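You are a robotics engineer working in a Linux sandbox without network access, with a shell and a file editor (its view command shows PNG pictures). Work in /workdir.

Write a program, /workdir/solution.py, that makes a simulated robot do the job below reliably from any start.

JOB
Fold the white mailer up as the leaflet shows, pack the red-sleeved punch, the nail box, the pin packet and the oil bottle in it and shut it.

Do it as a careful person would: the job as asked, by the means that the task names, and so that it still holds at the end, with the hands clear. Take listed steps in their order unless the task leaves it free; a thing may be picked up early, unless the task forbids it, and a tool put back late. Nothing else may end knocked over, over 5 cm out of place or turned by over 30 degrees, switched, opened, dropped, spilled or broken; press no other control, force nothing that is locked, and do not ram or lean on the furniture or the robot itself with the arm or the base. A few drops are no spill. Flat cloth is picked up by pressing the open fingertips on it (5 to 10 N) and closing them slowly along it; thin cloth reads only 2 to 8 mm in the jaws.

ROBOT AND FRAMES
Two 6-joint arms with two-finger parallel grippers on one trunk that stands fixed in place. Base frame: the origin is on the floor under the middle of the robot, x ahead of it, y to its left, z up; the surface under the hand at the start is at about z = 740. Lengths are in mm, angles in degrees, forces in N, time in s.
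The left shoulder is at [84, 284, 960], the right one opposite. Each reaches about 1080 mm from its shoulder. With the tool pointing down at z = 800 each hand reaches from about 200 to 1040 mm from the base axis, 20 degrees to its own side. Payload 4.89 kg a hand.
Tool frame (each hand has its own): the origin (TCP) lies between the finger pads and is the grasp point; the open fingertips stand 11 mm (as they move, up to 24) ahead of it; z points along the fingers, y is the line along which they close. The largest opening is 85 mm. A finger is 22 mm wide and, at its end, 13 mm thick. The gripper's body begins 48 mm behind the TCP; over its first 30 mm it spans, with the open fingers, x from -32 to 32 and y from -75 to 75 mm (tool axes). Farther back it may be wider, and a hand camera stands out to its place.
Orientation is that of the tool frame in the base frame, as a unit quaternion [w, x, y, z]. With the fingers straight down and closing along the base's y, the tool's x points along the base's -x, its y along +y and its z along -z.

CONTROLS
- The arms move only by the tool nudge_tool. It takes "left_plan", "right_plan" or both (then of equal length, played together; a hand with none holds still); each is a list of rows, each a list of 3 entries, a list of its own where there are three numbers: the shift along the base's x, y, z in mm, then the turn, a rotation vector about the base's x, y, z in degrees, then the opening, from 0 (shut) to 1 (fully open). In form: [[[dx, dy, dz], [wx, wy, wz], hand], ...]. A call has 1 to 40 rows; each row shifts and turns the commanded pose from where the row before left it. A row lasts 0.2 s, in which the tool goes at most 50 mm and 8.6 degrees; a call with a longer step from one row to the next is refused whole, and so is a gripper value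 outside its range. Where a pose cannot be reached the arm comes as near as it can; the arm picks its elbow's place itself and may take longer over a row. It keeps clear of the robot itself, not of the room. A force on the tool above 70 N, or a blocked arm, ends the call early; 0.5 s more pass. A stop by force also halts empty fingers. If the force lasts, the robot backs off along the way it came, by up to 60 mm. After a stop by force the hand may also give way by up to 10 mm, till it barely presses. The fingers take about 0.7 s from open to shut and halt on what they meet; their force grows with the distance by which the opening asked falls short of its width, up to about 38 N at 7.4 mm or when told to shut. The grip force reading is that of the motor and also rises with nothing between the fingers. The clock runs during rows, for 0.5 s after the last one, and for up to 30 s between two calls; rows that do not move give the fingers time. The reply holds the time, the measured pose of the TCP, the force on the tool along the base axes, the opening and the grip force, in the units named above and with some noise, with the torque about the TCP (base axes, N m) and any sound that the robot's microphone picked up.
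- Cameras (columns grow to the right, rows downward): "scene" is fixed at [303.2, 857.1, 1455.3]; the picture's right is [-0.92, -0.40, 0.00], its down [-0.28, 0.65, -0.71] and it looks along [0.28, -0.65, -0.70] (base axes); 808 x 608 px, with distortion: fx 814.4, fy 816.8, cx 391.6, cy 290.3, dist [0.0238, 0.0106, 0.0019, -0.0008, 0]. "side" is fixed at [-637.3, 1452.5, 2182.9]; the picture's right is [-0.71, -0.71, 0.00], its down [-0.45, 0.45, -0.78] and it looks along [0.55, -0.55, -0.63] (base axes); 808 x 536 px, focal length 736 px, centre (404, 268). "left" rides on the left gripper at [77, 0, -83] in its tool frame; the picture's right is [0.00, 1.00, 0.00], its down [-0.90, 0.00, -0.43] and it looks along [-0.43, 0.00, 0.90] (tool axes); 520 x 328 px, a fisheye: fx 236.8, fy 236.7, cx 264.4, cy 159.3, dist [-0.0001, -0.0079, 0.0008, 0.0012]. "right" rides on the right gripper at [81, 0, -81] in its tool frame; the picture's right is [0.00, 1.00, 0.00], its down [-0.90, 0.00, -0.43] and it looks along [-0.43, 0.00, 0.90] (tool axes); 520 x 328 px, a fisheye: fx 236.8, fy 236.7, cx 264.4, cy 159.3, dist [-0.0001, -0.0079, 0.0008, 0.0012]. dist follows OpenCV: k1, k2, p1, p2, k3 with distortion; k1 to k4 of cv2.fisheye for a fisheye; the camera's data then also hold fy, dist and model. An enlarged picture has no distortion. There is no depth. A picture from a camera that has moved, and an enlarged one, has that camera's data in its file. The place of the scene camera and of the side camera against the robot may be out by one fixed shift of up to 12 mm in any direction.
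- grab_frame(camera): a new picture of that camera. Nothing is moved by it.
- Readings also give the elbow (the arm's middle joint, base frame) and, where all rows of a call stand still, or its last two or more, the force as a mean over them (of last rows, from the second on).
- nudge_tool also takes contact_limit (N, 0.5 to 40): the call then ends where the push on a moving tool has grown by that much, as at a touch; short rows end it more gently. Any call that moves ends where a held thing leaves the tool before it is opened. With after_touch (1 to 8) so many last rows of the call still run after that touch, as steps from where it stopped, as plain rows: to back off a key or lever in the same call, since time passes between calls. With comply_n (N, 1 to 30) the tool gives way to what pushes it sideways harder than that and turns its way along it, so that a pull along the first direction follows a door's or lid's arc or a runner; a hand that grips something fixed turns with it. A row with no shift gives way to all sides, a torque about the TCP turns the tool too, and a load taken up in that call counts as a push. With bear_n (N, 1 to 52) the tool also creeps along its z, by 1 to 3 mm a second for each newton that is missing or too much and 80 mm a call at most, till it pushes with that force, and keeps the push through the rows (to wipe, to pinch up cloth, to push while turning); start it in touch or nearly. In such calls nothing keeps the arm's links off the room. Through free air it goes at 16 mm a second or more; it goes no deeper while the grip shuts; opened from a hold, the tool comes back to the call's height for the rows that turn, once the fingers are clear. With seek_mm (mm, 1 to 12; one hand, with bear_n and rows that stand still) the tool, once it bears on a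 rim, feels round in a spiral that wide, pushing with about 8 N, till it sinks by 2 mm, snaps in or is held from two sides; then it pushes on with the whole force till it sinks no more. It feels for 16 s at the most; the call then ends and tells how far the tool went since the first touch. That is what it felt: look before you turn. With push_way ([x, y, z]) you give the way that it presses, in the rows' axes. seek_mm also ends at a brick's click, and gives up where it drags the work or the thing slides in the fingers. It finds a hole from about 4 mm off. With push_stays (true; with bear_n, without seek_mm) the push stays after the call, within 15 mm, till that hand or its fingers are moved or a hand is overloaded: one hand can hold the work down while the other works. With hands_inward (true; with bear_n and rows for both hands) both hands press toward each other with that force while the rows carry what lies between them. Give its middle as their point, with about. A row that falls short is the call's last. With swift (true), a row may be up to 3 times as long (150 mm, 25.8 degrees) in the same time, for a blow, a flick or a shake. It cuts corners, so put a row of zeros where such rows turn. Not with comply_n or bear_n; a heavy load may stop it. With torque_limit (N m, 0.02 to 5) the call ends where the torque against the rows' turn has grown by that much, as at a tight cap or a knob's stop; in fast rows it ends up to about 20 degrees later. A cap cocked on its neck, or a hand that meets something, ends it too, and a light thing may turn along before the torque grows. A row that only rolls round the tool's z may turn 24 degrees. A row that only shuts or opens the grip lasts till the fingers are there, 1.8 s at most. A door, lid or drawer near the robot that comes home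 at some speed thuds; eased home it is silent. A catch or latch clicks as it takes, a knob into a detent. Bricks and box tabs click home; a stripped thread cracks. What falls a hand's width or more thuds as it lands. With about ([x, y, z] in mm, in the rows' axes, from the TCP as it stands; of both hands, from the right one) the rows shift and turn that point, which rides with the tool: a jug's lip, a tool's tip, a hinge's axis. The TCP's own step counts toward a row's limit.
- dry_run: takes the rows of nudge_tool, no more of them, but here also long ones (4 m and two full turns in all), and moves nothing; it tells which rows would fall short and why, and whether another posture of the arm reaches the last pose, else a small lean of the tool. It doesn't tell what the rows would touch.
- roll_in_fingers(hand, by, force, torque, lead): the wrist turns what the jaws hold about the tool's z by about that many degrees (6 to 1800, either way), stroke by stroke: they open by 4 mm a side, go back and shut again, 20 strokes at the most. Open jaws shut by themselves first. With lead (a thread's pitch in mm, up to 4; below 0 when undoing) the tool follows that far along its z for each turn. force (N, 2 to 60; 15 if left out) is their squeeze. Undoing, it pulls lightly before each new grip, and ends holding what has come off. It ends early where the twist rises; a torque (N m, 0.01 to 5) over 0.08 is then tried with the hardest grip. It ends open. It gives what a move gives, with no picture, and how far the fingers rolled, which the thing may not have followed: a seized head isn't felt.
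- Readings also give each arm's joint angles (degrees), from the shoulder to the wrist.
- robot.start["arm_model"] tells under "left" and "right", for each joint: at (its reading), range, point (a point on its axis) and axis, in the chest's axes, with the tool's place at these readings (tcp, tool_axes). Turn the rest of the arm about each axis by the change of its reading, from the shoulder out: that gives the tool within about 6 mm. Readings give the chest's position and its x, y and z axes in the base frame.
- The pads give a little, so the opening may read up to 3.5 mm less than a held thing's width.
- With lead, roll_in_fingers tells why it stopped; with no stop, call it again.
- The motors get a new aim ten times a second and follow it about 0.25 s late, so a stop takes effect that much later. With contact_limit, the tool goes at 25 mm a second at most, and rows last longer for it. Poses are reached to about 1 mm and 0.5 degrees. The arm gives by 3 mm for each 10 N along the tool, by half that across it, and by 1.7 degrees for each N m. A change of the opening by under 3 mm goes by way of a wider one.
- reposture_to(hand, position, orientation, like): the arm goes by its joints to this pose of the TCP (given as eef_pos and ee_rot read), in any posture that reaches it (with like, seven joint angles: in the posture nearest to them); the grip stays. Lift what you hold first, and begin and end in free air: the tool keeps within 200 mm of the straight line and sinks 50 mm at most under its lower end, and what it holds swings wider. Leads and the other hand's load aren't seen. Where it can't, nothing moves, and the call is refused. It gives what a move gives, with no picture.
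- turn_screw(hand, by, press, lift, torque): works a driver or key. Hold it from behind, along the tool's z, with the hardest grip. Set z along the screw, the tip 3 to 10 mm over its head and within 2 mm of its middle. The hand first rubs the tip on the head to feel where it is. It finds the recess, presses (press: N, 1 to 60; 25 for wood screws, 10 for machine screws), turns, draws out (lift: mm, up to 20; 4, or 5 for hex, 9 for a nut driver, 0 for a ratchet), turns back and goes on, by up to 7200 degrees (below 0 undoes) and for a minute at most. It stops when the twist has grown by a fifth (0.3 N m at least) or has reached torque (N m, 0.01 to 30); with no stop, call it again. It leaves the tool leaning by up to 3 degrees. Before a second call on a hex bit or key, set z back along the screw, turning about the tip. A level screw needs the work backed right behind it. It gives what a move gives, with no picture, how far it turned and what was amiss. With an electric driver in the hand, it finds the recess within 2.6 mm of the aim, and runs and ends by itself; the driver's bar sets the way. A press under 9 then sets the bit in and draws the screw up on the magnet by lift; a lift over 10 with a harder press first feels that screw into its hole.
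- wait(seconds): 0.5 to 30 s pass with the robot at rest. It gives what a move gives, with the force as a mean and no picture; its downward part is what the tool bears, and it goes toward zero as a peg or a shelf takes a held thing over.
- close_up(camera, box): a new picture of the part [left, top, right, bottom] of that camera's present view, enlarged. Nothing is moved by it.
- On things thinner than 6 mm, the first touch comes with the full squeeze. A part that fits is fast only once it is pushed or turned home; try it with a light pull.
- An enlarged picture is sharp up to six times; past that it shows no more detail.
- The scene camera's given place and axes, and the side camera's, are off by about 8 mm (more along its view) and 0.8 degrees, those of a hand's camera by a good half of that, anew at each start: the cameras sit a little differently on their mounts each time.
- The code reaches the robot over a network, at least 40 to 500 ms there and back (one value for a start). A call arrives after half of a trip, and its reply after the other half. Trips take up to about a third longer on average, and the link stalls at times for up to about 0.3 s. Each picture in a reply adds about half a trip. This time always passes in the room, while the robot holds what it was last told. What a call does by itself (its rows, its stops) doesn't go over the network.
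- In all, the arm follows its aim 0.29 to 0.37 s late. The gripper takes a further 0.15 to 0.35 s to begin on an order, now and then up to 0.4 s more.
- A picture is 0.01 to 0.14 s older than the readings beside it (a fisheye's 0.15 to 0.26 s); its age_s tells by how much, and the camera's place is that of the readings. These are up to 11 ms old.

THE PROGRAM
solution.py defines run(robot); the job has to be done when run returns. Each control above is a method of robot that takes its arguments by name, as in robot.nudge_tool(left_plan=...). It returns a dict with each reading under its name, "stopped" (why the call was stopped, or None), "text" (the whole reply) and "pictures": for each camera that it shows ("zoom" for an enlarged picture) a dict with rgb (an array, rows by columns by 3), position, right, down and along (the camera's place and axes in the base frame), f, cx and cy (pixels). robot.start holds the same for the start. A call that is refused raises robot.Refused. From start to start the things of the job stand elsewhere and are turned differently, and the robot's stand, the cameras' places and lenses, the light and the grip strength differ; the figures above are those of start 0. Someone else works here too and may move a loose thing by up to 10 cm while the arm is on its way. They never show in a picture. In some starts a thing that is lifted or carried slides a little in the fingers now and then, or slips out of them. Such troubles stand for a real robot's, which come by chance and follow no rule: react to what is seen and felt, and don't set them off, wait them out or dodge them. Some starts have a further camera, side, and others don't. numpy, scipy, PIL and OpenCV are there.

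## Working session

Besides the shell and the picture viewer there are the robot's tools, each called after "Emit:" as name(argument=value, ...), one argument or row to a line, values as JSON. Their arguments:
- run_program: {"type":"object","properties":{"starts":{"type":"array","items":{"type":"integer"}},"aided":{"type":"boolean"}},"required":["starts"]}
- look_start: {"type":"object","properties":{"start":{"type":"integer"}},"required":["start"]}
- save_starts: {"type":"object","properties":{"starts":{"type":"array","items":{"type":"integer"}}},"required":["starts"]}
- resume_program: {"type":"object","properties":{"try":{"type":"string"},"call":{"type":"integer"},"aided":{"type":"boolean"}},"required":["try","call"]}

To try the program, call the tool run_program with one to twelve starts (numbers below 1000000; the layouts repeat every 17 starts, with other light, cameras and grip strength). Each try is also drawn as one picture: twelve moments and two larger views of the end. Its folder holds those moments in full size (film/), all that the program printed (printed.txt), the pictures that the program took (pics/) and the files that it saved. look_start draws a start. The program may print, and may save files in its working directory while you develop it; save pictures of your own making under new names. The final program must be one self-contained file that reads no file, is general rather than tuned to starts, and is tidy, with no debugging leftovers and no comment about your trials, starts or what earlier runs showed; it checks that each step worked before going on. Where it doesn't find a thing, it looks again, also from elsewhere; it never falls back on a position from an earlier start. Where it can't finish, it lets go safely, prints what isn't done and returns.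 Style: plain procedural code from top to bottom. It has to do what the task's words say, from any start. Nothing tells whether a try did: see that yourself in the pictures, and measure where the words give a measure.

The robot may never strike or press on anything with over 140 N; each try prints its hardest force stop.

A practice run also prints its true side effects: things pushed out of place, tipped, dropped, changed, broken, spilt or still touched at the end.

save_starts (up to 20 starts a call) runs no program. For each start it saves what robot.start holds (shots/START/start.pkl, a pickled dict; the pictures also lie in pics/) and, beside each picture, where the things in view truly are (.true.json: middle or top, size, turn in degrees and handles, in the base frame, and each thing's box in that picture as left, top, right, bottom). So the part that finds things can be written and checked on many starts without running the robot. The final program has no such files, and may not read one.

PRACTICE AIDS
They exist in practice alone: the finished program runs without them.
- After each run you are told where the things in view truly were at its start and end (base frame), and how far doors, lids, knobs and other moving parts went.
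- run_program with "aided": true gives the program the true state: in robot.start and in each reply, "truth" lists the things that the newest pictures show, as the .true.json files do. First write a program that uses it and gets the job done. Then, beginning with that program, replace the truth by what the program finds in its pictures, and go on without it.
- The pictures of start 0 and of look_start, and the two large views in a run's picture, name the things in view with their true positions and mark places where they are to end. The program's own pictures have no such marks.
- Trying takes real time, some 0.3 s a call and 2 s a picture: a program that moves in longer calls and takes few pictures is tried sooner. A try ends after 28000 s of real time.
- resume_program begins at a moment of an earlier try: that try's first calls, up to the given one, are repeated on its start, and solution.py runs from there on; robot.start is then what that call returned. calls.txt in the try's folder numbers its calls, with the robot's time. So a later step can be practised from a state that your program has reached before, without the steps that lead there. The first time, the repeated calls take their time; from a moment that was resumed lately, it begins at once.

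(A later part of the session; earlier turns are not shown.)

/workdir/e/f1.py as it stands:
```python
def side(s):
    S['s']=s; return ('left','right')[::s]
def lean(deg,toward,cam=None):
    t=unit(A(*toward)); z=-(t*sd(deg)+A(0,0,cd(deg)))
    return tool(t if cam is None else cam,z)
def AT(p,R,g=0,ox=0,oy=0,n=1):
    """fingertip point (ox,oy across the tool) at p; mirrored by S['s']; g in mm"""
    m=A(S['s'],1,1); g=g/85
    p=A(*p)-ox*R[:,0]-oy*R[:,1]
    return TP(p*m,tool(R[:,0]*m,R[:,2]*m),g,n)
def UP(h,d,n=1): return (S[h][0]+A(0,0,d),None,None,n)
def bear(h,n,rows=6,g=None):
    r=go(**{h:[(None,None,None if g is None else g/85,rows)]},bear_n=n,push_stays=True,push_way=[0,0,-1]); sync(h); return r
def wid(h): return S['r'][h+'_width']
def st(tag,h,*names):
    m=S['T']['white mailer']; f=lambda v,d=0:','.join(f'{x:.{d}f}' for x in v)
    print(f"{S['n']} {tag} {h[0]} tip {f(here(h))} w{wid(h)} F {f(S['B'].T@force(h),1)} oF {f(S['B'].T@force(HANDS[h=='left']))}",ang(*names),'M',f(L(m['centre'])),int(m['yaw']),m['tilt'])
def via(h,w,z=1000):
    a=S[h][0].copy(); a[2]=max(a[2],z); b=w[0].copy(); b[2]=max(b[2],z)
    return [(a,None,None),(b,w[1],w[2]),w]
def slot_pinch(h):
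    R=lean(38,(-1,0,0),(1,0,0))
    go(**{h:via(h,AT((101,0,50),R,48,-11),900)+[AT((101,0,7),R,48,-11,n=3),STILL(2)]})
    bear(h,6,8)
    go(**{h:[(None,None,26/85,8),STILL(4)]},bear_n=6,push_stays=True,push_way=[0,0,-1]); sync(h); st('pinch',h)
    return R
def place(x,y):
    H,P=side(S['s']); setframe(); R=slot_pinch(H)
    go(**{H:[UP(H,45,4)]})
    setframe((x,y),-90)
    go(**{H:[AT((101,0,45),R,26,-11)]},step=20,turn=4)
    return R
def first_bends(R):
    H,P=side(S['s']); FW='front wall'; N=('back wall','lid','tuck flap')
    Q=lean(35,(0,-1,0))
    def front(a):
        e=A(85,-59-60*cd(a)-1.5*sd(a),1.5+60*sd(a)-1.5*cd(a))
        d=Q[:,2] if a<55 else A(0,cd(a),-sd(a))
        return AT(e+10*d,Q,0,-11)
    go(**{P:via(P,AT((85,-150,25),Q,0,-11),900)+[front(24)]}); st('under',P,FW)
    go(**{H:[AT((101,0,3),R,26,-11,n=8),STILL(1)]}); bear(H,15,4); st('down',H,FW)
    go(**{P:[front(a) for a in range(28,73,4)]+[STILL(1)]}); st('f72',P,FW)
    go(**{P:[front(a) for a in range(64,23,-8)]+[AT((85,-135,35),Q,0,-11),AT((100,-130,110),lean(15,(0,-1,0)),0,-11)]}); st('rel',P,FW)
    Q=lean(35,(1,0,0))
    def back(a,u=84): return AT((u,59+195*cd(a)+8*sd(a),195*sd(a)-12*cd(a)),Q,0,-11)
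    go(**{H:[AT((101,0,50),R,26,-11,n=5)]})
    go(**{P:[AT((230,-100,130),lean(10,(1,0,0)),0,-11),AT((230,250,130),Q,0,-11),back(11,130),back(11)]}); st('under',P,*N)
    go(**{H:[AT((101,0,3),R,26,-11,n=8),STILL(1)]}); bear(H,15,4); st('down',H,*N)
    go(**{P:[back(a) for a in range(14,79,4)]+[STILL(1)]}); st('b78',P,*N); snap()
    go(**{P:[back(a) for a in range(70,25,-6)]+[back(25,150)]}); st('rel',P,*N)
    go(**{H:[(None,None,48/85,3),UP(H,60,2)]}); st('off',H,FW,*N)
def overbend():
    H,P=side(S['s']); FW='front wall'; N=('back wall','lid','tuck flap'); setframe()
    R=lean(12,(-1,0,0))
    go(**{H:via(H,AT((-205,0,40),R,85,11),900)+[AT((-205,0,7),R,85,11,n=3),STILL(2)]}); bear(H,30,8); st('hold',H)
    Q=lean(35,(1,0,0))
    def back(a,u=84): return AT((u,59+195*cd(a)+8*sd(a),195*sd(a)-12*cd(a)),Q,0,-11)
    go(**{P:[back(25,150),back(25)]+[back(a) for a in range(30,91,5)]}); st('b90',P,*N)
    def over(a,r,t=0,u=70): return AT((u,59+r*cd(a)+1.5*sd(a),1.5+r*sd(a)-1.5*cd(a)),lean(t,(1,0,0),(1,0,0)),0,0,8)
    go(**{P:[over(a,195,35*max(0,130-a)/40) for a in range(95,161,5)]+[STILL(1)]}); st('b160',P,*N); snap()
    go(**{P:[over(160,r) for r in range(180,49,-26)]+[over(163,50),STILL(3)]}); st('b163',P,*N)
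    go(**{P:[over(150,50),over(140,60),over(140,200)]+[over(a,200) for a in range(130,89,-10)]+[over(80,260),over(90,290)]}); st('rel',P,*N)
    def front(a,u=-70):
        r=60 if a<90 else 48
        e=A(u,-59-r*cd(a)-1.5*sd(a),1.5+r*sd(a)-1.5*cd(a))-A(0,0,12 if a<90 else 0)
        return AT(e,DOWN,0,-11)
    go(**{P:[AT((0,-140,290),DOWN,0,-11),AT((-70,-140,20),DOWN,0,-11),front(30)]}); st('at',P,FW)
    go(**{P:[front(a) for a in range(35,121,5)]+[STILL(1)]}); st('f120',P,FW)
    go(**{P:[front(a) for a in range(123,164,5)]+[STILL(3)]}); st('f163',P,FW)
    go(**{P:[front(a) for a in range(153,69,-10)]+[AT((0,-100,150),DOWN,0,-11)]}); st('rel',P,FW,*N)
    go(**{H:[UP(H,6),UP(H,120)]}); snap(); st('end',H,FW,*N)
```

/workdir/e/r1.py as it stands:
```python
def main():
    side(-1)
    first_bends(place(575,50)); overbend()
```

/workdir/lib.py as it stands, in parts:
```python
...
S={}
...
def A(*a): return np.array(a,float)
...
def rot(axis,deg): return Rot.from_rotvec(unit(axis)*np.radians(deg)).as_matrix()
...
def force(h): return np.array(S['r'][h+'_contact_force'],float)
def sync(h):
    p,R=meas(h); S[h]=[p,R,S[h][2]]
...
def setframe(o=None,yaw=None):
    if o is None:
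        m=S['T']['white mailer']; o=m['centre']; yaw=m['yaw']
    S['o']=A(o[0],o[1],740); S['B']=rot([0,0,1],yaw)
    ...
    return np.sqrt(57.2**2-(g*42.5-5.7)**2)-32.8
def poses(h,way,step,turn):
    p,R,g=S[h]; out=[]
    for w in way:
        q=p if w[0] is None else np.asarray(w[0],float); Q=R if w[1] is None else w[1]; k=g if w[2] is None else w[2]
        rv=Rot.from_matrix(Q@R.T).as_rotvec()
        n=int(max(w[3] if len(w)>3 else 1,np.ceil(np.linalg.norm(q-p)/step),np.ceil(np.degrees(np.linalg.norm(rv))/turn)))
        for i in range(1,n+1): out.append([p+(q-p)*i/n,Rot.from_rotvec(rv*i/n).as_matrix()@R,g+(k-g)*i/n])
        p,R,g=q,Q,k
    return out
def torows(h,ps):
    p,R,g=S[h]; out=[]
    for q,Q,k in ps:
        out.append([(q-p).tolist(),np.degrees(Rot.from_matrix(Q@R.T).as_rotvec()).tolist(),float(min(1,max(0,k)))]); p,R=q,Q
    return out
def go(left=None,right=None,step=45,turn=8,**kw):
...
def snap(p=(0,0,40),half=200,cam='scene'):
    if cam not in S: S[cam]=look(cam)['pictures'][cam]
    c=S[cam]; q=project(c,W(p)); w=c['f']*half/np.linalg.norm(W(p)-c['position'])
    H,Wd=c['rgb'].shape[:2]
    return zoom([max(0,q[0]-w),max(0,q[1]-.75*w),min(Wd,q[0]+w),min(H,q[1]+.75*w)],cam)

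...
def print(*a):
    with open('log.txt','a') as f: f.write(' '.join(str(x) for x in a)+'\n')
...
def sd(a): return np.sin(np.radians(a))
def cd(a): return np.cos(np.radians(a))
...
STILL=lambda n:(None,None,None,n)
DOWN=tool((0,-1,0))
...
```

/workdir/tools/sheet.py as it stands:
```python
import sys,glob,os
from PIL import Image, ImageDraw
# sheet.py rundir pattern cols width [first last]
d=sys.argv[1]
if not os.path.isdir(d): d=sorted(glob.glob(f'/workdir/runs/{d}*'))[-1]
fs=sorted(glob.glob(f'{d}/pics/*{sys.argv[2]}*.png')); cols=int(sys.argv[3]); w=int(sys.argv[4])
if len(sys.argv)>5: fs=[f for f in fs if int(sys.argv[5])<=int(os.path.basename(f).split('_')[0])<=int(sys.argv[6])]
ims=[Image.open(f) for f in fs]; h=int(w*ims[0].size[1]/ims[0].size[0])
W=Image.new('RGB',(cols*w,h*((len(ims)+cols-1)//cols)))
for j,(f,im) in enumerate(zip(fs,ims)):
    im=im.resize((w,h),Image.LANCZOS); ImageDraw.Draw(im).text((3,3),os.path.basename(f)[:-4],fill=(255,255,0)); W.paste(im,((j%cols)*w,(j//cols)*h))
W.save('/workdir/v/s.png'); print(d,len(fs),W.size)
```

```bash
cd /workdir && python3 - <<'E'
s=open('lib.py').read()
old=s[s.index("def poses("):s.index("def torows")]
new='''def swing(z):
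    a=np.cross((0,0,-1),z); s=np.linalg.norm(a)
    return np.eye(3) if s<1e-9 else Rot.from_rotvec(a/s*np.arctan2(s,-z[2])).as_matrix()
def split(R):
    """lean (rotation vector) and roll (degrees from camera-toward-robot)"""
    Sw=swing(R[:,2]); x=Sw.T@R[:,0]
    return Rot.from_matrix(Sw).as_rotvec(),np.degrees(np.arctan2(-x[1],-x[0]))
def join(l,a): return Rot.from_rotvec(l).as_matrix()@rot((0,0,1),a)@np.diag([-1.,1,-1])
def poses(h,way,step,turn):
    p,R,g=S[h]; out=[]; mid={'left':-25,'right':25}[h]
    for w in way:
        q=p if w[0] is None else np.asarray(w[0],float); Q=R if w[1] is None else w[1]; k=g if w[2] is None else w[2]
        (l0,a0),(l1,a1)=split(R),split(Q); a0=(a0-mid+180)%360-180+mid; a1=(a1-mid+180)%360-180+mid
        n=int(max(w[3] if len(w)>3 else 1,np.ceil(np.linalg.norm(q-p)/step)))
        while True:
            Rs=[join(l0+(l1-l0)*i/n,a0+(a1-a0)*i/n) for i in range(n+1)]
            m=np.degrees(Rot.from_matrix([b@a.T for a,b in zip(Rs,Rs[1:])]).magnitude().max())
            if m<=turn: break
            n=max(n+1,int(n*m/turn))
        for i in range(1,n+1): out.append([p+(q-p)*i/n,Rs[i],g+(k-g)*i/n])
        p,R,g=q,Q,k
    return out
'''
s=s.replace(old,new); open('lib.py','w').write(s)
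s=open('e/f1.py').read()
s=s.replace("Q=lean(35,(1,0,0))\n    def back(a,u=84)","Q=lean(50,(1,0,0))\n    def back(a,u=72)")
s=s.replace("Q=lean(50,(1,0,0))\n    def back(a,u=72): return AT((u,59+195*cd(a)+8*sd(a),195*sd(a)-12*cd(a)),Q,0,-11)","Q=lean(50,(1,0,0),(0,0,1))\n    def back(a,u=72): return AT((u,59+195*cd(a)+8*sd(a),195*sd(a)-17*cd(a)),Q,0,11)")
s=s.replace("AT((230,-100,130),lean(10,(1,0,0)),0,-11),AT((230,250,130),Q,0,-11)","AT((230,-100,130),DOWN,0,-11),AT((230,250,130),Q,0,11)")
s=s.replace("go(**{H:[AT((101,0,50),R,26,-11,n=5)]})","go(**{H:[AT((101,0,55),R,26,-11,n=5)]})")
s=s.replace("lean(t,(1,0,0),(1,0,0)),0,0,8)","lean(t,(1,0,0),(-1,0,0)),0,0,-8)").replace("35*max(0,130-a)/40","50*max(0,130-a)/40")
open('e/f1.py','w').write(s)
E
sed -i 's/via(H,AT((-205,0,40),R,85,11),900)/via(H,AT((-205,0,40),R,85,11),930)/' e/f1.py
./mk e/f1.py e/r1.py
```

```text
(no output)
```

Emit:
run_program(
  starts=[13],
  aided=true,
)

```text
start 13: the program ran to its end; ended at 95 s after 33 calls; force stops 0; side effects: none; picture: runs/022_start13/film.png
truly, at the start (base frame, mm): white mailer middle [678.0, -26.0, 741.0], turned -70.0 degrees; red-sleeved punch middle [560.0, -279.0, 762.0], turned -135.0 degrees; white mailer inside top [682.0, -25.0, 743.0], turned -70.0 degrees; nail box middle [677.0, 343.0, 751.0], turned 31.0 degrees; pin packet middle [753.0, 247.0, 749.0], turned 126.0 degrees; oil bottle middle [860.0, 235.0, 749.0], turned 138.0 degrees; white mailer front wall middle [594.0, -57.0, 741.0], turned to 0.0 degrees (shut 90.0, open 0.0); white mailer right front ear middle [640.0, -179.0, 741.0], turned to -0.0 degrees (shut 90.0, open 0.0); punch rest middle [560.0, -279.0, 745.0], turned -135.0 degrees; white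 mailer right outer wall middle [726.0, -156.0, 741.0], turned to -0.0 degrees (shut 90.0, open 0.0); white mailer left front ear middle [550.0, 67.0, 741.0], turned to -0.0 degrees (shut 90.0, open 0.0); white mailer right wall top middle [738.0, -188.0, 741.0], turned to 0.0 degrees (shut 90.0, open 0.0); white mailer right inner wall middle [749.0, -220.0, 741.0], turned to 0.0 degrees (shut 90.0, open 0.0); leaflet middle [934.0, 509.0, 873.0], turned -91.0 degrees; white mailer left outer wall middle [630.0, 105.0, 741.0], turned to -0.0 degrees (shut 90.0, open 0.0); white mailer back wall middle [762.0, 5.0, 741.0], turned to -0.0 degrees (shut 90.0, open 0.0)
truly, at the end (base frame, mm): white mailer middle [677.0, -25.0, 742.0], turned -70.0 degrees; red-sleeved punch middle [560.0, -279.0, 762.0], turned -135.0 degrees; white mailer inside top [681.0, -23.0, 743.0], turned -70.0 degrees; nail box middle [677.0, 343.0, 751.0], turned 31.0 degrees; pin packet middle [753.0, 247.0, 749.0], turned 126.0 degrees; oil bottle middle [860.0, 235.0, 749.0], turned 138.0 degrees; white mailer right inner wall middle [747.0, -219.0, 742.0], turned to 0.5 degrees (shut 90.0, open 0.0); white mailer right wall top middle [735.0, -188.0, 742.0], turned to -0.4 degrees (shut 90.0, open 0.0); white mailer right outer wall middle [724.0, -156.0, 742.0], turned to -0.0 degrees (shut 90.0, open 0.0); white mailer right back ear middle [804.0, -118.0, 742.0], turned to 0.7 degrees (shut 90.0, open 0.0); white mailer right front ear middle [638.0, -178.0, 742.0], turned to 0.8 degrees (shut 90.0, open 0.0); white mailer front wall middle [593.0, -55.0, 742.0], turned to -0.0 degrees (shut 90.0, open 0.0); white mailer left front ear middle [550.0, 69.0, 742.0], turned to 0.1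 degrees (shut 90.0, open 0.0); white mailer right lid wing middle [885.0, -77.0, 742.0], turned to 0.8 degrees (shut 90.0, open 0.0); punch rest middle [560.0, -279.0, 745.0], turned -135.0 degrees; white mailer back wall middle [761.0, 5.0, 742.0], turned to -0.1 degrees (shut 90.0, open 0.0)
truly, parts that move: white mailer front wall turns from 90 (shut) to 0 (open) degrees: 0 at the start, 0 to 0 on the way, 0 at the end; white mailer right front ear turns from 90 (shut) to 0 (open) degrees: -0 at the start, -0 to -0 on the way, -0 at the end; white mailer right outer wall turns from 90 (shut) to 0 (open) degrees: -0 at the start, -0 to -0 on the way, -0 at the end; white mailer left front ear turns from 90 (shut) to 0 (open) degrees: -0 at the start, -0 to -0 on the way, -0 at the end; white mailer right wall top turns from 90 (shut) to 0 (open) degrees: 0 at the start, 0 to 0 on the way, 0 at the end; white mailer right inner wall turns from 90 (shut) to 0 (open) degrees: 0 at the start, 0 to 0 on the way, 0 at the end; white mailer left outer wall turns from 90 (shut) to 0 (open) degrees: -0 at the start, -0 to -0 on the way, 0 at the end; white mailer back wall turns from 90 (shut) to 0 (open) degrees: -0 at the start, -0 to -0 on the way, 0 at the end
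```

```bash
cd /workdir && ./lg | tail -n +7; python3 tools/sheet.py 022 '*zoom' 3 600
```

```text
13 under l tip -81,249,15 w0.0 F -0.7,0.1,0.7 oF 0,-0,-1 bw=-0.2 l=0.2 tf=0.1 M 75,102,2 -70 0
15 down r tip -110,2,9 w26.7 F 2.1,-3.0,15.3 oF -1,1,0 bw=-0.2 l=0.2 tf=0.1 M 75,102,2 -70 0
16 b78 l tip -81,108,178 w0.0 F 0.6,-0.5,0.6 oF 3,-4,14 bw=-0.2 l=0.2 tf=0.1 M 75,102,2 -70 0
19 rel l tip -160,239,59 w0.0 F -0.5,-0.3,-1.0 oF 3,-4,16 bw=-0.2 l=0.2 tf=0.1 M 75,102,2 -70 0
20 off r tip -109,1,62 w48.4 F 0.7,-0.5,-0.3 oF -0,-1,0 fw=-0.0 bw=-0.1 l=0.1 tf=0.1 M 75,102,2 -70 0
22 hold r tip 193,-0,4 w85.6 F -4.5,-8.2,32.6 oF 1,-0,-0  M 0,0,2 -70 0
23 b90 l tip -80,67,185 w0.0 F 0.4,0.1,0.0 oF -3,-5,30 bw=-0.1 l=0.1? tf=0.1? M 0,0,2 -70 0
24 b160 l tip -73,-116,69 w0.0 F 0.2,-1.0,-0.1 oF -2,-4,29 bw=-0.1? l=0.1? tf=0.1? M 0,0,2 -70 0
26 b163 l tip -73,20,17 w0.0 F -0.3,-0.4,0.3 oF -3,-4,29 bw=-0.1 l=0.1? tf=0.1? M 0,0,2 -70 0
27 rel l tip -75,71,287 w0.0 F -0.2,-0.6,-0.4 oF -2,-4,29 bw=-0.1 l=0.1 tf=0.1? M 0,0,2 -70 0
28 at l tip 68,-121,18 w0.0 F 1.0,-0.2,-0.1 oF -1,-6,32 fw=-0.0 M 0,0,2 -70 0
29 f120 l tip 69,-46,45 w0.0 F 0.5,0.0,0.3 oF -0,-5,31 fw=-0.0 M 0,0,2 -70 0
30 f163 l tip 69,-25,18 w0.0 F -0.5,-0.5,0.2 oF -2,-5,30 fw=-0.0 M 0,0,2 -70 0
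31 rel l tip -1,-112,149 w0.0 F -0.7,-0.1,0.0 oF -3,-6,31 fw=-0.0 bw=-0.1 l=0.1? tf=0.1? M 0,0,2 -70 0
33 end r tip 192,-1,110 w85.1 F -0.2,1.5,-0.4 oF -0,1,-1 fw=-0.0? bw=-0.1? l=0.1? tf=0.1? M 0,0,2 -70 0
/workdir/runs/022_start13 3 (1800, 452)
```

```bash
cd /workdir && ./lg | head -7; grep -c . runs/022*/printed.txt
```

```text
/workdir/runs/022_start13 07:44
3 pinch r tip -110,1,6 w36.5 F 0.5,0.8,5.2 oF -0,1,0  M 0,1,2 -70 0
7 under l tip -88,-117,12 w0.0 F -0.4,-0.7,0.5 oF 0,0,-0 fw=-0.0 M 75,102,2 -70 0
9 down r tip -110,0,9 w26.9 F 0.9,-3.4,14.2 oF 1,0,0 fw=-0.0 M 75,102,2 -70 0
10 f72 l tip -86,-84,42 w0.0 F -0.1,0.4,-0.4 oF 1,-4,14 fw=-0.0 M 75,102,2 -70 0
11 rel l tip -102,-142,107 w0.0 F -0.3,-0.6,0.2 oF 2,-3,15 fw=-0.0 M 75,102,2 -70 0
13 under l tip -81,249,15 w0.0 F -0.7,0.1,0.7 oF 0,-0,-1 bw=-0.2 l=0.2 tf=0.1 M 75,102,2 -70 0
0
```

```bash
cd /workdir && cat > e/r2.py <<'E'
def main():
    H,P=side(-1 if abs(S['T']['white mailer']['yaw']+90)<90 else 1)
    H='right' 
    for t,n,du in ((38,6,0),(45,6,0),(45,12,0),(30,6,0),(38,6,1.5),(38,6,-1.5),(45,6,1.5),(45,6,-1.5),(52,6,0)):
        setframe(); R=lean(t,(-1,0,0),(1,0,0))
        go(**{H:via(H,AT((101+du,0,40),R,48,-11),800)+[AT((101+du,0,7),R,48,-11,n=3),STILL(2)]})
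        bear(H,n,8)
        go(**{H:[(None,None,26/85,8),STILL(4)]},bear_n=n,push_stays=True,push_way=[0,0,-1]); sync(H); w0=wid(H); f=S['r'][H+'_grasp_force']
        z0=S[H][0].copy()
        go(**{H:[UP(H,45,4),STILL(5)]}); m=S['T']['white mailer']; w1=wid(H)
        print(t,n,du,'w',w0,w1,'f',f,'z',m['centre'][2]-740,'tilt',m['tilt'],'Fz',force(H)[2])
        go(**{H:[(z0+A(0,0,2),None,None,4),(None,None,48/85,3),UP(H,0,2)]})
E
./mk e/f1.py e/r2.py
```

```text
(no output)
```

Emit:
run_program(
  starts=[13,4,16],
  aided=true,
)

```text
start 13: the program ran to its end; ended at 134 s after 46 calls; force stops 0; side effects: none; picture: runs/023_start13/film.png
truly, at the start (base frame, mm): white mailer middle [678.0, -26.0, 741.0], turned -70.0 degrees; red-sleeved punch middle [560.0, -279.0, 762.0], turned -135.0 degrees; white mailer inside top [682.0, -25.0, 743.0], turned -70.0 degrees; nail box middle [677.0, 343.0, 751.0], turned 31.0 degrees; pin packet middle [753.0, 247.0, 749.0], turned 126.0 degrees; oil bottle middle [860.0, 235.0, 749.0], turned 138.0 degrees; white mailer front wall middle [594.0, -57.0, 741.0], turned to 0.0 degrees (shut 90.0, open 0.0); white mailer right front ear middle [640.0, -179.0, 741.0], turned to -0.0 degrees (shut 90.0, open 0.0); punch rest middle [560.0, -279.0, 745.0], turned -135.0 degrees; white mailer right outer wall middle [726.0, -156.0, 741.0], turned to -0.0 degrees (shut 90.0, open 0.0); white mailer left front ear middle [550.0, 67.0, 741.0], turned to -0.0 degrees (shut 90.0, open 0.0); white mailer right wall top middle [738.0, -188.0, 741.0], turned to 0.0 degrees (shut 90.0, open 0.0); white mailer right inner wall middle [749.0, -220.0, 741.0], turned to 0.0 degrees (shut 90.0, open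 0.0); leaflet middle [934.0, 509.0, 873.0], turned -91.0 degrees; white mailer left outer wall middle [630.0, 105.0, 741.0], turned to -0.0 degrees (shut 90.0, open 0.0); white mailer back wall middle [762.0, 5.0, 741.0], turned to -0.0 degrees (shut 90.0, open 0.0)
truly, at the end (base frame, mm): white mailer middle [683.0, -18.0, 742.0], turned -71.0 degrees; red-sleeved punch middle [560.0, -279.0, 762.0], turned -135.0 degrees; white mailer inside top [686.0, -17.0, 743.0], turned -71.0 degrees; nail box middle [677.0, 343.0, 751.0], turned 31.0 degrees; pin packet middle [753.0, 247.0, 749.0], turned 126.0 degrees; oil bottle middle [860.0, 235.0, 749.0], turned 138.0 degrees; white mailer left outer wall middle [638.0, 114.0, 742.0], turned to 0.2 degrees (shut 90.0, open 0.0); white mailer left wall top middle [627.0, 146.0, 742.0], turned to -0.1 degrees (shut 90.0, open 0.0); white mailer left front ear middle [557.0, 78.0, 742.0], turned to 0.2 degrees (shut 90.0, open 0.0); white mailer left back ear middle [724.0, 135.0, 742.0], turned to 0.4 degrees (shut 90.0, open 0.0); white mailer left inner wall middle [616.0, 177.0, 742.0], turned to -0.1 degrees (shut 90.0, open 0.0); white mailer front wall middle [598.0, -47.0, 742.0], turned to 0.2 degrees (shut 90.0, open 0.0); white mailer back wall middle [767.0, 11.0, 742.0], turned to 0.0 degrees (shut 90.0, open 0.0); white mailer left lid wing middle [813.0, 153.0, 742.0], turned to 0.4 degrees (shut 90.0, open 0.0); white mailer lid middle [850.0, 40.0, 742.0], turned to -0.0 degrees (shut 90.0, open 0.0); white mailer right outer wall middle [728.0, -149.0, 742.0], turned to 0.0 degrees (shut 90.0, open 0.0)
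truly, parts that move: white mailer front wall turns from 90 (shut) to 0 (open) degrees: 0 at the start, 0 to 0 on the way, 0 at the end; white mailer right front ear turns from 90 (shut) to 0 (open) degrees: -0 at the start, -0 to -0 on the way, -0 at the end; white mailer right outer wall turns from 90 (shut) to 0 (open) degrees: -0 at the start, -0 to -0 on the way, -0 at the end; white mailer left front ear turns from 90 (shut) to 0 (open) degrees: -0 at the start, -0 to -0 on the way, -0 at the end; white mailer right wall top turns from 90 (shut) to 0 (open) degrees: 0 at the start, 0 to 0 on the way, 0 at the end; white mailer right inner wall turns from 90 (shut) to 0 (open) degrees: 0 at the start, 0 to 0 on the way, 0 at the end; white mailer left outer wall turns from 90 (shut) to 0 (open) degrees: -0 at the start, -0 to 0.1 on the way, 0.1 at the end; white mailer back wall turns from 90 (shut) to 0 (open) degrees: -0 at the start, -0 to -0 on the way, 0 at the end

start 4: the program ran to its end; ended at 135 s after 46 calls; force stops 0; side effects: none; picture: runs/023_start4/film.png
truly, at the start (base frame, mm): white mailer middle [575.0, -139.0, 741.0], turned -86.0 degrees; red-sleeved punch middle [576.0, -459.0, 762.0], turned -48.0 degrees; white mailer inside top [579.0, -139.0, 743.0], turned -86.0 degrees; nail box middle [560.0, 330.0, 751.0], turned -100.0 degrees; pin packet middle [723.0, 122.0, 749.0], turned 125.0 degrees; oil bottle middle [718.0, 273.0, 749.0], turned 101.0 degrees; white mailer right front ear middle [497.0, -277.0, 741.0], turned to -0.0 degrees (shut 90.0, open 0.0); white mailer front wall middle [486.0, -146.0, 741.0], turned to 0.0 degrees (shut 90.0, open 0.0); white mailer right outer wall middle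 [586.0, -278.0, 741.0], turned to -0.0 degrees (shut 90.0, open 0.0); white mailer right wall top middle [589.0, -312.0, 741.0], turned to 0.0 degrees (shut 90.0, open 0.0); white mailer right inner wall middle [591.0, -345.0, 741.0], turned to 0.0 degrees (shut 90.0, open 0.0); white mailer right back ear middle [673.0, -263.0, 741.0], turned to 0.0 degrees (shut 90.0, open 0.0); white mailer left inner wall middle [559.0, 66.0, 741.0], turned to 0.0 degrees (shut 90.0, open 0.0); white mailer back wall middle [665.0, -132.0, 741.0], turned to -0.0 degrees (shut 90.0, open 0.0); white mailer left front ear middle [477.0, -16.0, 741.0], turned to -0.0 degrees (shut 90.0, open 0.0); white mailer left wall top middle [562.0, 33.0, 741.0], turned to 0.0 degrees (shut 90.0, open 0.0)
truly, at the end (base frame, mm): white mailer middle [572.0, -131.0, 741.0], turned -86.0 degrees; red-sleeved punch middle [576.0, -459.0, 762.0], turned -48.0 degrees; white mailer inside top [576.0, -131.0, 743.0], turned -86.0 degrees; nail box middle [560.0, 330.0, 751.0], turned -100.0 degrees; pin packet middle [723.0, 122.0, 749.0], turned 125.0 degrees; oil bottle middle [718.0, 273.0, 749.0], turned 101.0 degrees; white mailer left outer wall middle [563.0, 7.0, 742.0], turned to 0.4 degrees (shut 90.0, open 0.0); white mailer left wall top middle [560.0, 41.0, 742.0], turned to -0.0 degrees (shut 90.0, open 0.0); white mailer left front ear middle [475.0, -7.0, 742.0], turned to 0.4 degrees (shut 90.0, open 0.0); white mailer left back ear middle [651.0, 6.0, 742.0], turned to 0.4 degrees (shut 90.0, open 0.0); white mailer left inner wall middle [558.0, 74.0, 742.0], turned to -0.0 degrees (shut 90.0, open 0.0); white mailer front wall middle [483.0, -138.0, 742.0], turned to 0.2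 degrees (shut 90.0, open 0.0); white mailer back wall middle [662.0, -125.0, 741.0], turned to -0.0 degrees (shut 90.0, open 0.0); white mailer left lid wing middle [742.0, 0.0, 742.0], turned to 0.4 degrees (shut 90.0, open 0.0); white mailer lid middle [749.0, -119.0, 742.0], turned to 0.0 degrees (shut 90.0, open 0.0); white mailer right outer wall middle [582.0, -270.0, 742.0], turned to 0.0 degrees (shut 90.0, open 0.0)
truly, parts that move: white mailer right front ear turns from 90 (shut) to 0 (open) degrees: -0 at the start, -0 to -0 on the way, -0 at the end; white mailer front wall turns from 90 (shut) to 0 (open) degrees: 0 at the start, 0 to 0 on the way, 0 at the end; white mailer right outer wall turns from 90 (shut) to 0 (open) degrees: -0 at the start, -0 to -0 on the way, -0 at the end; white mailer right wall top turns from 90 (shut) to 0 (open) degrees: 0 at the start, 0 to 0 on the way, 0 at the end; white mailer right inner wall turns from 90 (shut) to 0 (open) degrees: 0 at the start, 0 to 0 on the way, 0 at the end; white mailer right back ear turns from 90 (shut) to 0 (open) degrees: 0 at the start, 0 to 0 on the way, 0 at the end; white mailer left inner wall turns from 90 (shut) to 0 (open) degrees: 0 at the start, 0 to 0 on the way, -0 at the end; white mailer back wall turns from 90 (shut) to 0 (open) degrees: -0 at the start, -0 to -0 on the way, 0 at the end

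start 16: the program ran to its end; ended at 135 s after 45 calls; force stops 0; side effects: none; picture: runs/023_start16/film.png
truly, at the start (base frame, mm): white mailer middle [506.0, -86.0, 741.0], turned -67.0 degrees; red-sleeved punch middle [573.0, -408.0, 762.0], turned -114.0 degrees; white mailer inside top [509.0, -84.0, 743.0], turned -67.0 degrees; nail box middle [398.0, 194.0, 751.0], turned -166.0 degrees; pin packet middle [508.0, 255.0, 749.0], turned 179.0 degrees; oil bottle middle [634.0, 204.0, 749.0], turned -35.0 degrees; white mailer right inner wall middle [585.0, -276.0, 741.0], turned to 0.0 degrees (shut 90.0, open 0.0); white mailer right wall top middle [572.0, -245.0, 741.0], turned to 0.0 degrees (shut 90.0, open 0.0); white mailer right outer wall middle [559.0, -214.0, 741.0], turned to 0.0 degrees (shut 90.0, open 0.0); white mailer right back ear middle [637.0, -173.0, 741.0], turned to 0.0 degrees (shut 90.0, open 0.0); white mailer right front ear middle [474.0, -241.0, 741.0], turned to -0.0 degrees (shut 90.0, open 0.0); white mailer right lid wing middle [716.0, -128.0, 741.0], turned to 0.0 degrees (shut 90.0, open 0.0); punch rest middle [574.0, -408.0, 745.0], turned -114.0 degrees; white mailer back wall middle [588.0, -51.0, 741.0], turned to -0.0 degrees (shut 90.0, open 0.0); leaflet middle [839.0, 350.0, 873.0], turned -90.0 degrees; white mailer lid middle [669.0, -18.0, 741.0], turned to -0.0 degrees (shut 90.0, open 0.0)
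truly, at the end (base frame, mm): white mailer middle [501.0, -83.0, 741.0], turned -67.0 degrees; red-sleeved punch middle [573.0, -408.0, 762.0], turned -114.0 degrees; white mailer inside top [505.0, -82.0, 743.0], turned -67.0 degrees; nail box middle [398.0, 194.0, 751.0], turned -166.0 degrees; pin packet middle [508.0, 255.0, 749.0], turned 179.0 degrees; oil bottle middle [634.0, 204.0, 749.0], turned -35.0 degrees; white mailer left outer wall middle [447.0, 45.0, 742.0], turned to 0.1 degrees (shut 90.0, open 0.0); white mailer left wall top middle [434.0, 76.0, 742.0], turned to -0.0 degrees (shut 90.0, open 0.0); white mailer left back ear middle [532.0, 72.0, 742.0], turned to 0.3 degrees (shut 90.0, open 0.0); white mailer left front ear middle [369.0, 4.0, 742.0], turned to 0.2 degrees (shut 90.0, open 0.0); white mailer left inner wall middle [421.0, 107.0, 742.0], turned to -0.0 degrees (shut 90.0, open 0.0); white mailer back wall middle [584.0, -48.0, 741.0], turned to -0.0 degrees (shut 90.0, open 0.0); white mailer front wall middle [419.0, -118.0, 742.0], turned to 0.2 degrees (shut 90.0, open 0.0); white mailer left lid wing middle [619.0, 96.0, 742.0], turned to 0.2 degrees (shut 90.0, open 0.0); white mailer lid middle [665.0, -15.0, 742.0], turned to 0.1 degrees (shut 90.0, open 0.0); white mailer right outer wall middle [555.0, -211.0, 741.0], turned to -0.0 degrees (shut 90.0, open 0.0)
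truly, parts that move: white mailer right inner wall turns from 90 (shut) to 0 (open) degrees: 0 at the start, 0 to 0 on the way, 0 at the end; white mailer right wall top turns from 90 (shut) to 0 (open) degrees: 0 at the start, 0 to 0 on the way, 0 at the end; white mailer right outer wall turns from 90 (shut) to 0 (open) degrees: 0 at the start, 0 to 0 on the way, -0 at the end; white mailer right back ear turns from 90 (shut) to 0 (open) degrees: 0 at the start, 0 to 0 on the way, 0 at the end; white mailer right front ear turns from 90 (shut) to 0 (open) degrees: -0 at the start, -0 to -0 on the way, -0 at the end; white mailer right lid wing turns from 90 (shut) to 0 (open) degrees: 0 at the start, 0 to 0 on the way, 0 at the end; white mailer back wall turns from 90 (shut) to 0 (open) degrees: -0 at the start, -0 to -0 on the way, 0 at the end; white mailer lid turns from 90 (shut) to 0 (open) degrees: -0 at the start, -0 to -0 on the way, 0 at the end
```

```bash
cd /workdir && for i in 023 024 025; do ./lg $i; done
```

```text
/workdir/runs/023_start4 07:48
38 6 0 w 36.7 36.7 f 30.3 z 44.0 tilt 0 Fz 0.7
45 6 0 w 36.7 36.7 f 31.2 z 43.0 tilt 0 Fz -1.1
45 12 0 w 36.8 36.8 f 30.7 z 42.0 tilt 0 Fz -0.3
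30 6 0 w 36.9 36.9 f 30.3 z 42.0 tilt 0 Fz -0.4
38 6 1.5 w 36.8 36.8 f 31.2 z 44.0 tilt 0 Fz -1.6
38 6 -1.5 w 36.9 36.9 f 29.9 z 45.0 tilt 0 Fz 0.2
45 6 1.5 w 36.8 36.8 f 30.5 z 44.0 tilt 0 Fz -0.9
45 6 -1.5 w 25.2 25.8 f 0.3 z 1.0 tilt 0 Fz 0.1
52 6 0 w 36.6 36.6 f 31.0 z 44.0 tilt 0 Fz -1.2
07:48
07:48ls: cannot access '/workdir/runs/024*': No such file or directory
cat: /log.txt: No such file or directory
ls: cannot access '/workdir/runs/025*': No such file or directory
cat: /log.txt: No such file or directory
```

```bash
cd /workdir && cat > lg <<'E'
#!/bin/bash
n=${1:-$(ls /workdir/runs | tail -1 | cut -c1-3)}
for d in /workdir/runs/${n}*; do echo $(basename $d) $(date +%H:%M); cat $d/log.txt | cut -c1-${2:-230}; tail -5 $d/printed.txt 2>/dev/null| cut -c1-300; done
E
./lg 023_start1
```

```text
023_start13 07:48
38 6 0 w 36.5 36.5 f 27.5 z 43.0 tilt 0 Fz -0.8
45 6 0 w 36.9 36.9 f 27.0 z 45.0 tilt 0 Fz -0.2
45 12 0 w 37.1 37.1 f 27.8 z 41.0 tilt 0 Fz -0.5
30 6 0 w 36.4 26.9 f 24.3 z 2.0 tilt 0 Fz 0.6
38 6 1.5 w 36.7 36.7 f 27.4 z 44.0 tilt 0 Fz -1.4
38 6 -1.5 w 25.6 25.6 f 0.0 z 1.0 tilt 0 Fz -0.5
45 6 1.5 w 36.8 36.8 f 28.0 z 44.0 tilt 0 Fz 0.2
45 6 -1.5 w 36.7 36.7 f 28.0 z 45.0 tilt 0 Fz -0.4
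52 6 0 w 36.7 36.7 f 27.5 z 46.0 tilt 0 Fz -1.6
023_start16 07:48
38 6 0 w 36.8 36.8 f 23.2 z 43.0 tilt 0 Fz -0.6
45 6 0 w 36.8 36.8 f 22.9 z 43.0 tilt 0 Fz -0.9
45 12 0 w 36.7 36.7 f 22.4 z 41.0 tilt 0 Fz -0.9
30 6 0 w 36.8 36.8 f 22.8 z 32.0 tilt 7 Fz -0.4
38 6 1.5 w 36.9 36.9 f 23.0 z 44.0 tilt 0 Fz 0.0
38 6 -1.5 w 36.8 36.8 f 22.9 z 44.0 tilt 0 Fz -0.4
45 6 1.5 w 36.9 36.9 f 22.9 z 44.0 tilt 0 Fz -0.8
45 6 -1.5 w 36.8 36.8 f 22.8 z 44.0 tilt 0 Fz -1.3
52 6 0 w 37.0 37.0 f 22.5 z 45.0 tilt 0 Fz 0.2
```

```bash
cd /workdir
python3 - <<'E'
s=open('e/f1.py').read()
old=s[s.index("def slot_pinch"):s.index("def place")]
new='''def slot_pinch(h):
    R=lean(45,(-1,0,0),(1,0,0)); kw=dict(bear_n=5,push_stays=True,push_way=[0,0,-1])
    go(**{h:via(h,AT((103,0,50),R,48,-11),900)+[AT((103,0,7),R,48,-11,n=3),STILL(2)]})
    bear(h,5,6); p=S[h][0].copy(); d=S['B'][:,0]*S['s']
    go(**{h:[(p-6*d,None,None,4),(p,None,None,4),(None,None,26/85,8),STILL(4)]},**kw); sync(h); st('pinch',h)
    if wid(h)<33: raise Abort
    return R
'''
s=s.replace(old,new)
s=s.replace("st('under',P,FW)","st('under',P,FW)\n    if wid(H)<33: raise Abort")
open('e/f1.py','w').write(s)
E
./mk e/f1.py e/r1.py
```

```text
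(no output)
```

Emit:
run_program(
  starts=[13],
  aided=true,
)

```text
start 13: the program ran to its end; ended at 97 s after 33 calls; force stops 0; side effects: none; picture: runs/024_start13/film.png
truly, at the start (base frame, mm): white mailer middle [678.0, -26.0, 741.0], turned -70.0 degrees; red-sleeved punch middle [560.0, -279.0, 762.0], turned -135.0 degrees; white mailer inside top [682.0, -25.0, 743.0], turned -70.0 degrees; nail box middle [677.0, 343.0, 751.0], turned 31.0 degrees; pin packet middle [753.0, 247.0, 749.0], turned 126.0 degrees; oil bottle middle [860.0, 235.0, 749.0], turned 138.0 degrees; white mailer front wall middle [594.0, -57.0, 741.0], turned to 0.0 degrees (shut 90.0, open 0.0); white mailer right front ear middle [640.0, -179.0, 741.0], turned to -0.0 degrees (shut 90.0, open 0.0); punch rest middle [560.0, -279.0, 745.0], turned -135.0 degrees; white mailer right outer wall middle [726.0, -156.0, 741.0], turned to -0.0 degrees (shut 90.0, open 0.0); white mailer left front ear middle [550.0, 67.0, 741.0], turned to -0.0 degrees (shut 90.0, open 0.0); white mailer right wall top middle [738.0, -188.0, 741.0], turned to 0.0 degrees (shut 90.0, open 0.0); white mailer right inner wall middle [749.0, -220.0, 741.0], turned to 0.0 degrees (shut 90.0, open 0.0); leaflet middle [934.0, 509.0, 873.0], turned -91.0 degrees; white mailer left outer wall middle [630.0, 105.0, 741.0], turned to -0.0 degrees (shut 90.0, open 0.0); white mailer back wall middle [762.0, 5.0, 741.0], turned to -0.0 degrees (shut 90.0, open 0.0)
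truly, at the end (base frame, mm): white mailer middle [559.0, 48.0, 742.0], turned -96.0 degrees; red-sleeved punch middle [560.0, -279.0, 762.0], turned -135.0 degrees; white mailer inside top [563.0, 48.0, 743.0], turned -96.0 degrees; nail box middle [677.0, 343.0, 751.0], turned 31.0 degrees; pin packet middle [753.0, 247.0, 749.0], turned 126.0 degrees; oil bottle middle [860.0, 235.0, 749.0], turned 138.0 degrees; white mailer right inner wall middle [539.0, -157.0, 742.0], turned to 0.6 degrees (shut 90.0, open 0.0); white mailer right wall top middle [542.0, -124.0, 742.0], turned to -0.6 degrees (shut 90.0, open 0.0); white mailer right front ear middle [478.0, -75.0, 769.0], turned to -6.6 degrees (shut 90.0, open 0.0); white mailer right outer wall middle [546.0, -90.0, 742.0], turned to 0.0 degrees (shut 90.0, open 0.0); white mailer front wall middle [494.0, 55.0, 771.0], turned to 77.4 degrees (shut 90.0, open 0.0); white mailer right back ear middle [634.0, -91.0, 742.0], turned to 0.5 degrees (shut 90.0, open 0.0); punch rest middle [560.0, -279.0, 745.0], turned -135.0 degrees; white mailer left front ear middle [504.0, 185.0, 769.0], turned to -6.6 degrees (shut 90.0, open 0.0); white mailer right lid wing middle [725.0, -88.0, 742.0], turned to 0.3 degrees (shut 90.0, open 0.0); white mailer back wall middle [649.0, 39.0, 742.0], turned to -0.0 degrees (shut 90.0, open 0.0)
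truly, parts that move: white mailer front wall turns from 90 (shut) to 0 (open) degrees: 0 at the start, 0 to 0 on the way, 0 at the end; white mailer right front ear turns from 90 (shut) to 0 (open) degrees: -0 at the start, -0 to -0 on the way, -0 at the end; white mailer right outer wall turns from 90 (shut) to 0 (open) degrees: -0 at the start, -0 to -0 on the way, -0 at the end; white mailer left front ear turns from 90 (shut) to 0 (open) degrees: -0 at the start, -0 to -0 on the way, 0 at the end; white mailer right wall top turns from 90 (shut) to 0 (open) degrees: 0 at the start, 0 to 0 on the way, 0 at the end; white mailer right inner wall turns from 90 (shut) to 0 (open) degrees: 0 at the start, 0 to 0 on the way, 0 at the end; white mailer left outer wall turns from 90 (shut) to 0 (open) degrees: -0 at the start, -0 to -0 on the way, 0 at the end; white mailer back wall turns from 90 (shut) to 0 (open) degrees: -0 at the start, -0 to -0 on the way, 0 at the end
```

```bash
cd /workdir && ./lg ; python3 tools/sheet.py 024 '*zoom' 3 600
```

```text
024_start13 07:52
3 pinch r tip -114,-1,8 w37.0 F 1.2,-0.7,6.9 oF -0,1,0  M -3,-1,2 -70 0
6 under l tip -88,-117,11 w0.0 F 0.3,0.1,0.9 oF 1,-0,-0 fw=0.0 M 4,-0,45 -90 0
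8 down r tip -107,-1,9 w37.0 F 0.6,1.8,13.6 oF 0,-1,0 fw=22.0 M 3,-0,3 -90 1
9 f72 l tip -86,-86,42 w0.0 F -0.6,-4.1,-1.2 oF 2,-0,14 fw=68.8 M 3,1,2 -90 0
10 rel l tip -102,-143,107 w0.0 F -0.5,-0.6,0.0 oF 0,-0,14 fw=32.7 M 3,1,1 -90 0
12 under l tip -83,251,18 w0.0 F -0.3,11.1,0.3 oF -0,-11,-2 bw=4.0 l=3.4 tf=-0.0 M -0,-10,41 -96 6
15 down r tip -108,1,9 w26.7 F -0.9,-0.4,14.9 oF -1,-0,-0 bw=0.0 l=0.2 tf=-0.0 M 1,-17,1 -95 0
16 b78 l tip -82,105,182 w0.0 F 0.3,-0.6,0.7 oF -0,-0,15 bw=0.0 l=0.2 tf=-0.0? M 2,-17,1 -95 0
19 rel l tip -159,236,61 w0.0 F 0.1,0.6,0.2 oF 0,-0,15 bw=0.0 l=0.2 tf=-0.0 M 2,-17,1 -95 0
20 off r tip -105,-3,66 w48.2 F -0.4,-0.2,0.2 oF 1,-1,-0 fw=32.0 bw=-0.0 l=0.2 tf=-0.0 M 1,-17,2 -95 0
22 hold r tip 192,-2,4 w86.1 F 1.5,-1.7,28.6 oF -1,1,-0  M 0,0,2 -95 0
23 b90 l tip -80,65,188 w0.0 F 0.1,-0.5,0.8 oF 2,-3,29 bw=-0.0 l=0.2? tf=-0.0? M 0,0,2 -95 0
24 b160 l tip -73,-118,72 w0.0 F 0.4,0.7,0.4 oF 2,-3,29 bw=-0.0? l=0.2? tf=-0.0? M 0,0,2 -95 0
26 b163 l tip -71,17,21 w0.0 F 0.8,-0.7,-0.6 oF 2,-3,28 bw=-0.0 l=0.2? tf=-0.0? M 0,0,2 -95 0
27 rel l tip -68,64,293 w0.0 F 0.5,-0.5,0.8 oF 1,-2,28 bw=-0.0 l=0.1 tf=-0.0? M 0,0,2 -95 0
28 at l tip 69,-126,21 w0.0 F -0.1,-0.3,0.5 oF -1,-3,32 fw=31.9 M 0,0,2 -95 0
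29 f120 l tip 68,-51,47 w0.0 F 1.3,-3.5,0.5 oF 0,-4,31 fw=116.0 M 0,0,2 -95 0
30 f163 l tip 68,-28,29 w0.0 F -6.6,-11.8,24.6 oF -1,-3,30 fw=146.1 M 1,1,1 -96 0
31 rel l tip -2,-110,151 w0.0 F -0.2,-0.8,-0.5 oF 1,-2,30 fw=77.4 bw=-0.0 l=0.1? tf=-0.0? M 1,1,2 -96 0
33 end r tip 191,-2,113 w83.3 F -0.4,-0.8,-0.2 oF -0,-0,0 fw=77.4? bw=-0.0? l=0.1? tf=-0.0? M 1,1,2 -96 0
/workdir/runs/024_start13 3 (1800, 452)
```

```bash
cd /workdir
python3 - <<'E'
s=open('e/f1.py').read()
s=s.replace("    def back(a,u=72): return AT((u,59+195*cd(a)+8*sd(a),195*sd(a)-17*cd(a)),Q,0,11)\n    go(**{H:[AT((101,0,55)","    def back(a,u=128): return AT((u,59+130*cd(a)+8*sd(a),130*sd(a)-17*cd(a)),Q,0,11)\n    go(**{H:[AT((101,0,55)")
s=s.replace("AT((230,250,130),Q,0,11),back(11,130),back(11)]}); st('under',P,*N)","AT((230,185,130),Q,0,11),back(17,175),back(17)]}); st('under',P,*N)")
s=s.replace("range(14,79,4)]","range(22,79,4)]").replace("range(70,25,-6)]+[back(25,150)]","range(70,25,-6)]+[back(25,190)]")
s=s.replace("go(**{P:[back(25,150),back(25)]+[back(a) for a in range(30,91,5)]})","go(**{P:[back(27,200),back(27)]+[back(a) for a in range(30,91,5)]})")
old=s[s.index("    go(**{P:[over(a,195,50"):s.index("    def front(a,u=-70)")]
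new='''    go(**{P:[over(a,195,50*max(0,130-a)/40) for a in range(95,146,5)]+[STILL(1)]}); st('b145',P,*N); snap()
    go(**{P:[over(a,195) for a in (150,155,160)]+[STILL(3)]}); st('b160',P,*N)
    go(**{P:[over(a,200) for a in range(150,89,-10)]+[over(70,220),over(80,290)]}); st('rel',P,*N)
'''
s=s.replace(old,new)
old=s[s.index("    go(**{P:[front(a) for a in range(123"):s.index("    go(**{H:[UP(H,6),UP(H,120)]})")]
new='''    for k in (3,3,30):
        go(**{P:[front(a) for a in range(123,154,5)]+[STILL(k)]}); st('f153',P,FW)
        go(**{P:[front(a) for a in range(143,59,-10)]+[STILL(2)]}); st('rel',P,FW,*N)
        if k<30: go(**{P:[front(a) for a in range(70,121,10)]})
    go(**{P:[AT((0,-100,150),DOWN,0,-11)]})
'''
s=s.replace(old,new)
open('e/f1.py','w').write(s)
E
./mk e/f1.py e/r1.py
```

```text
(no output)
```

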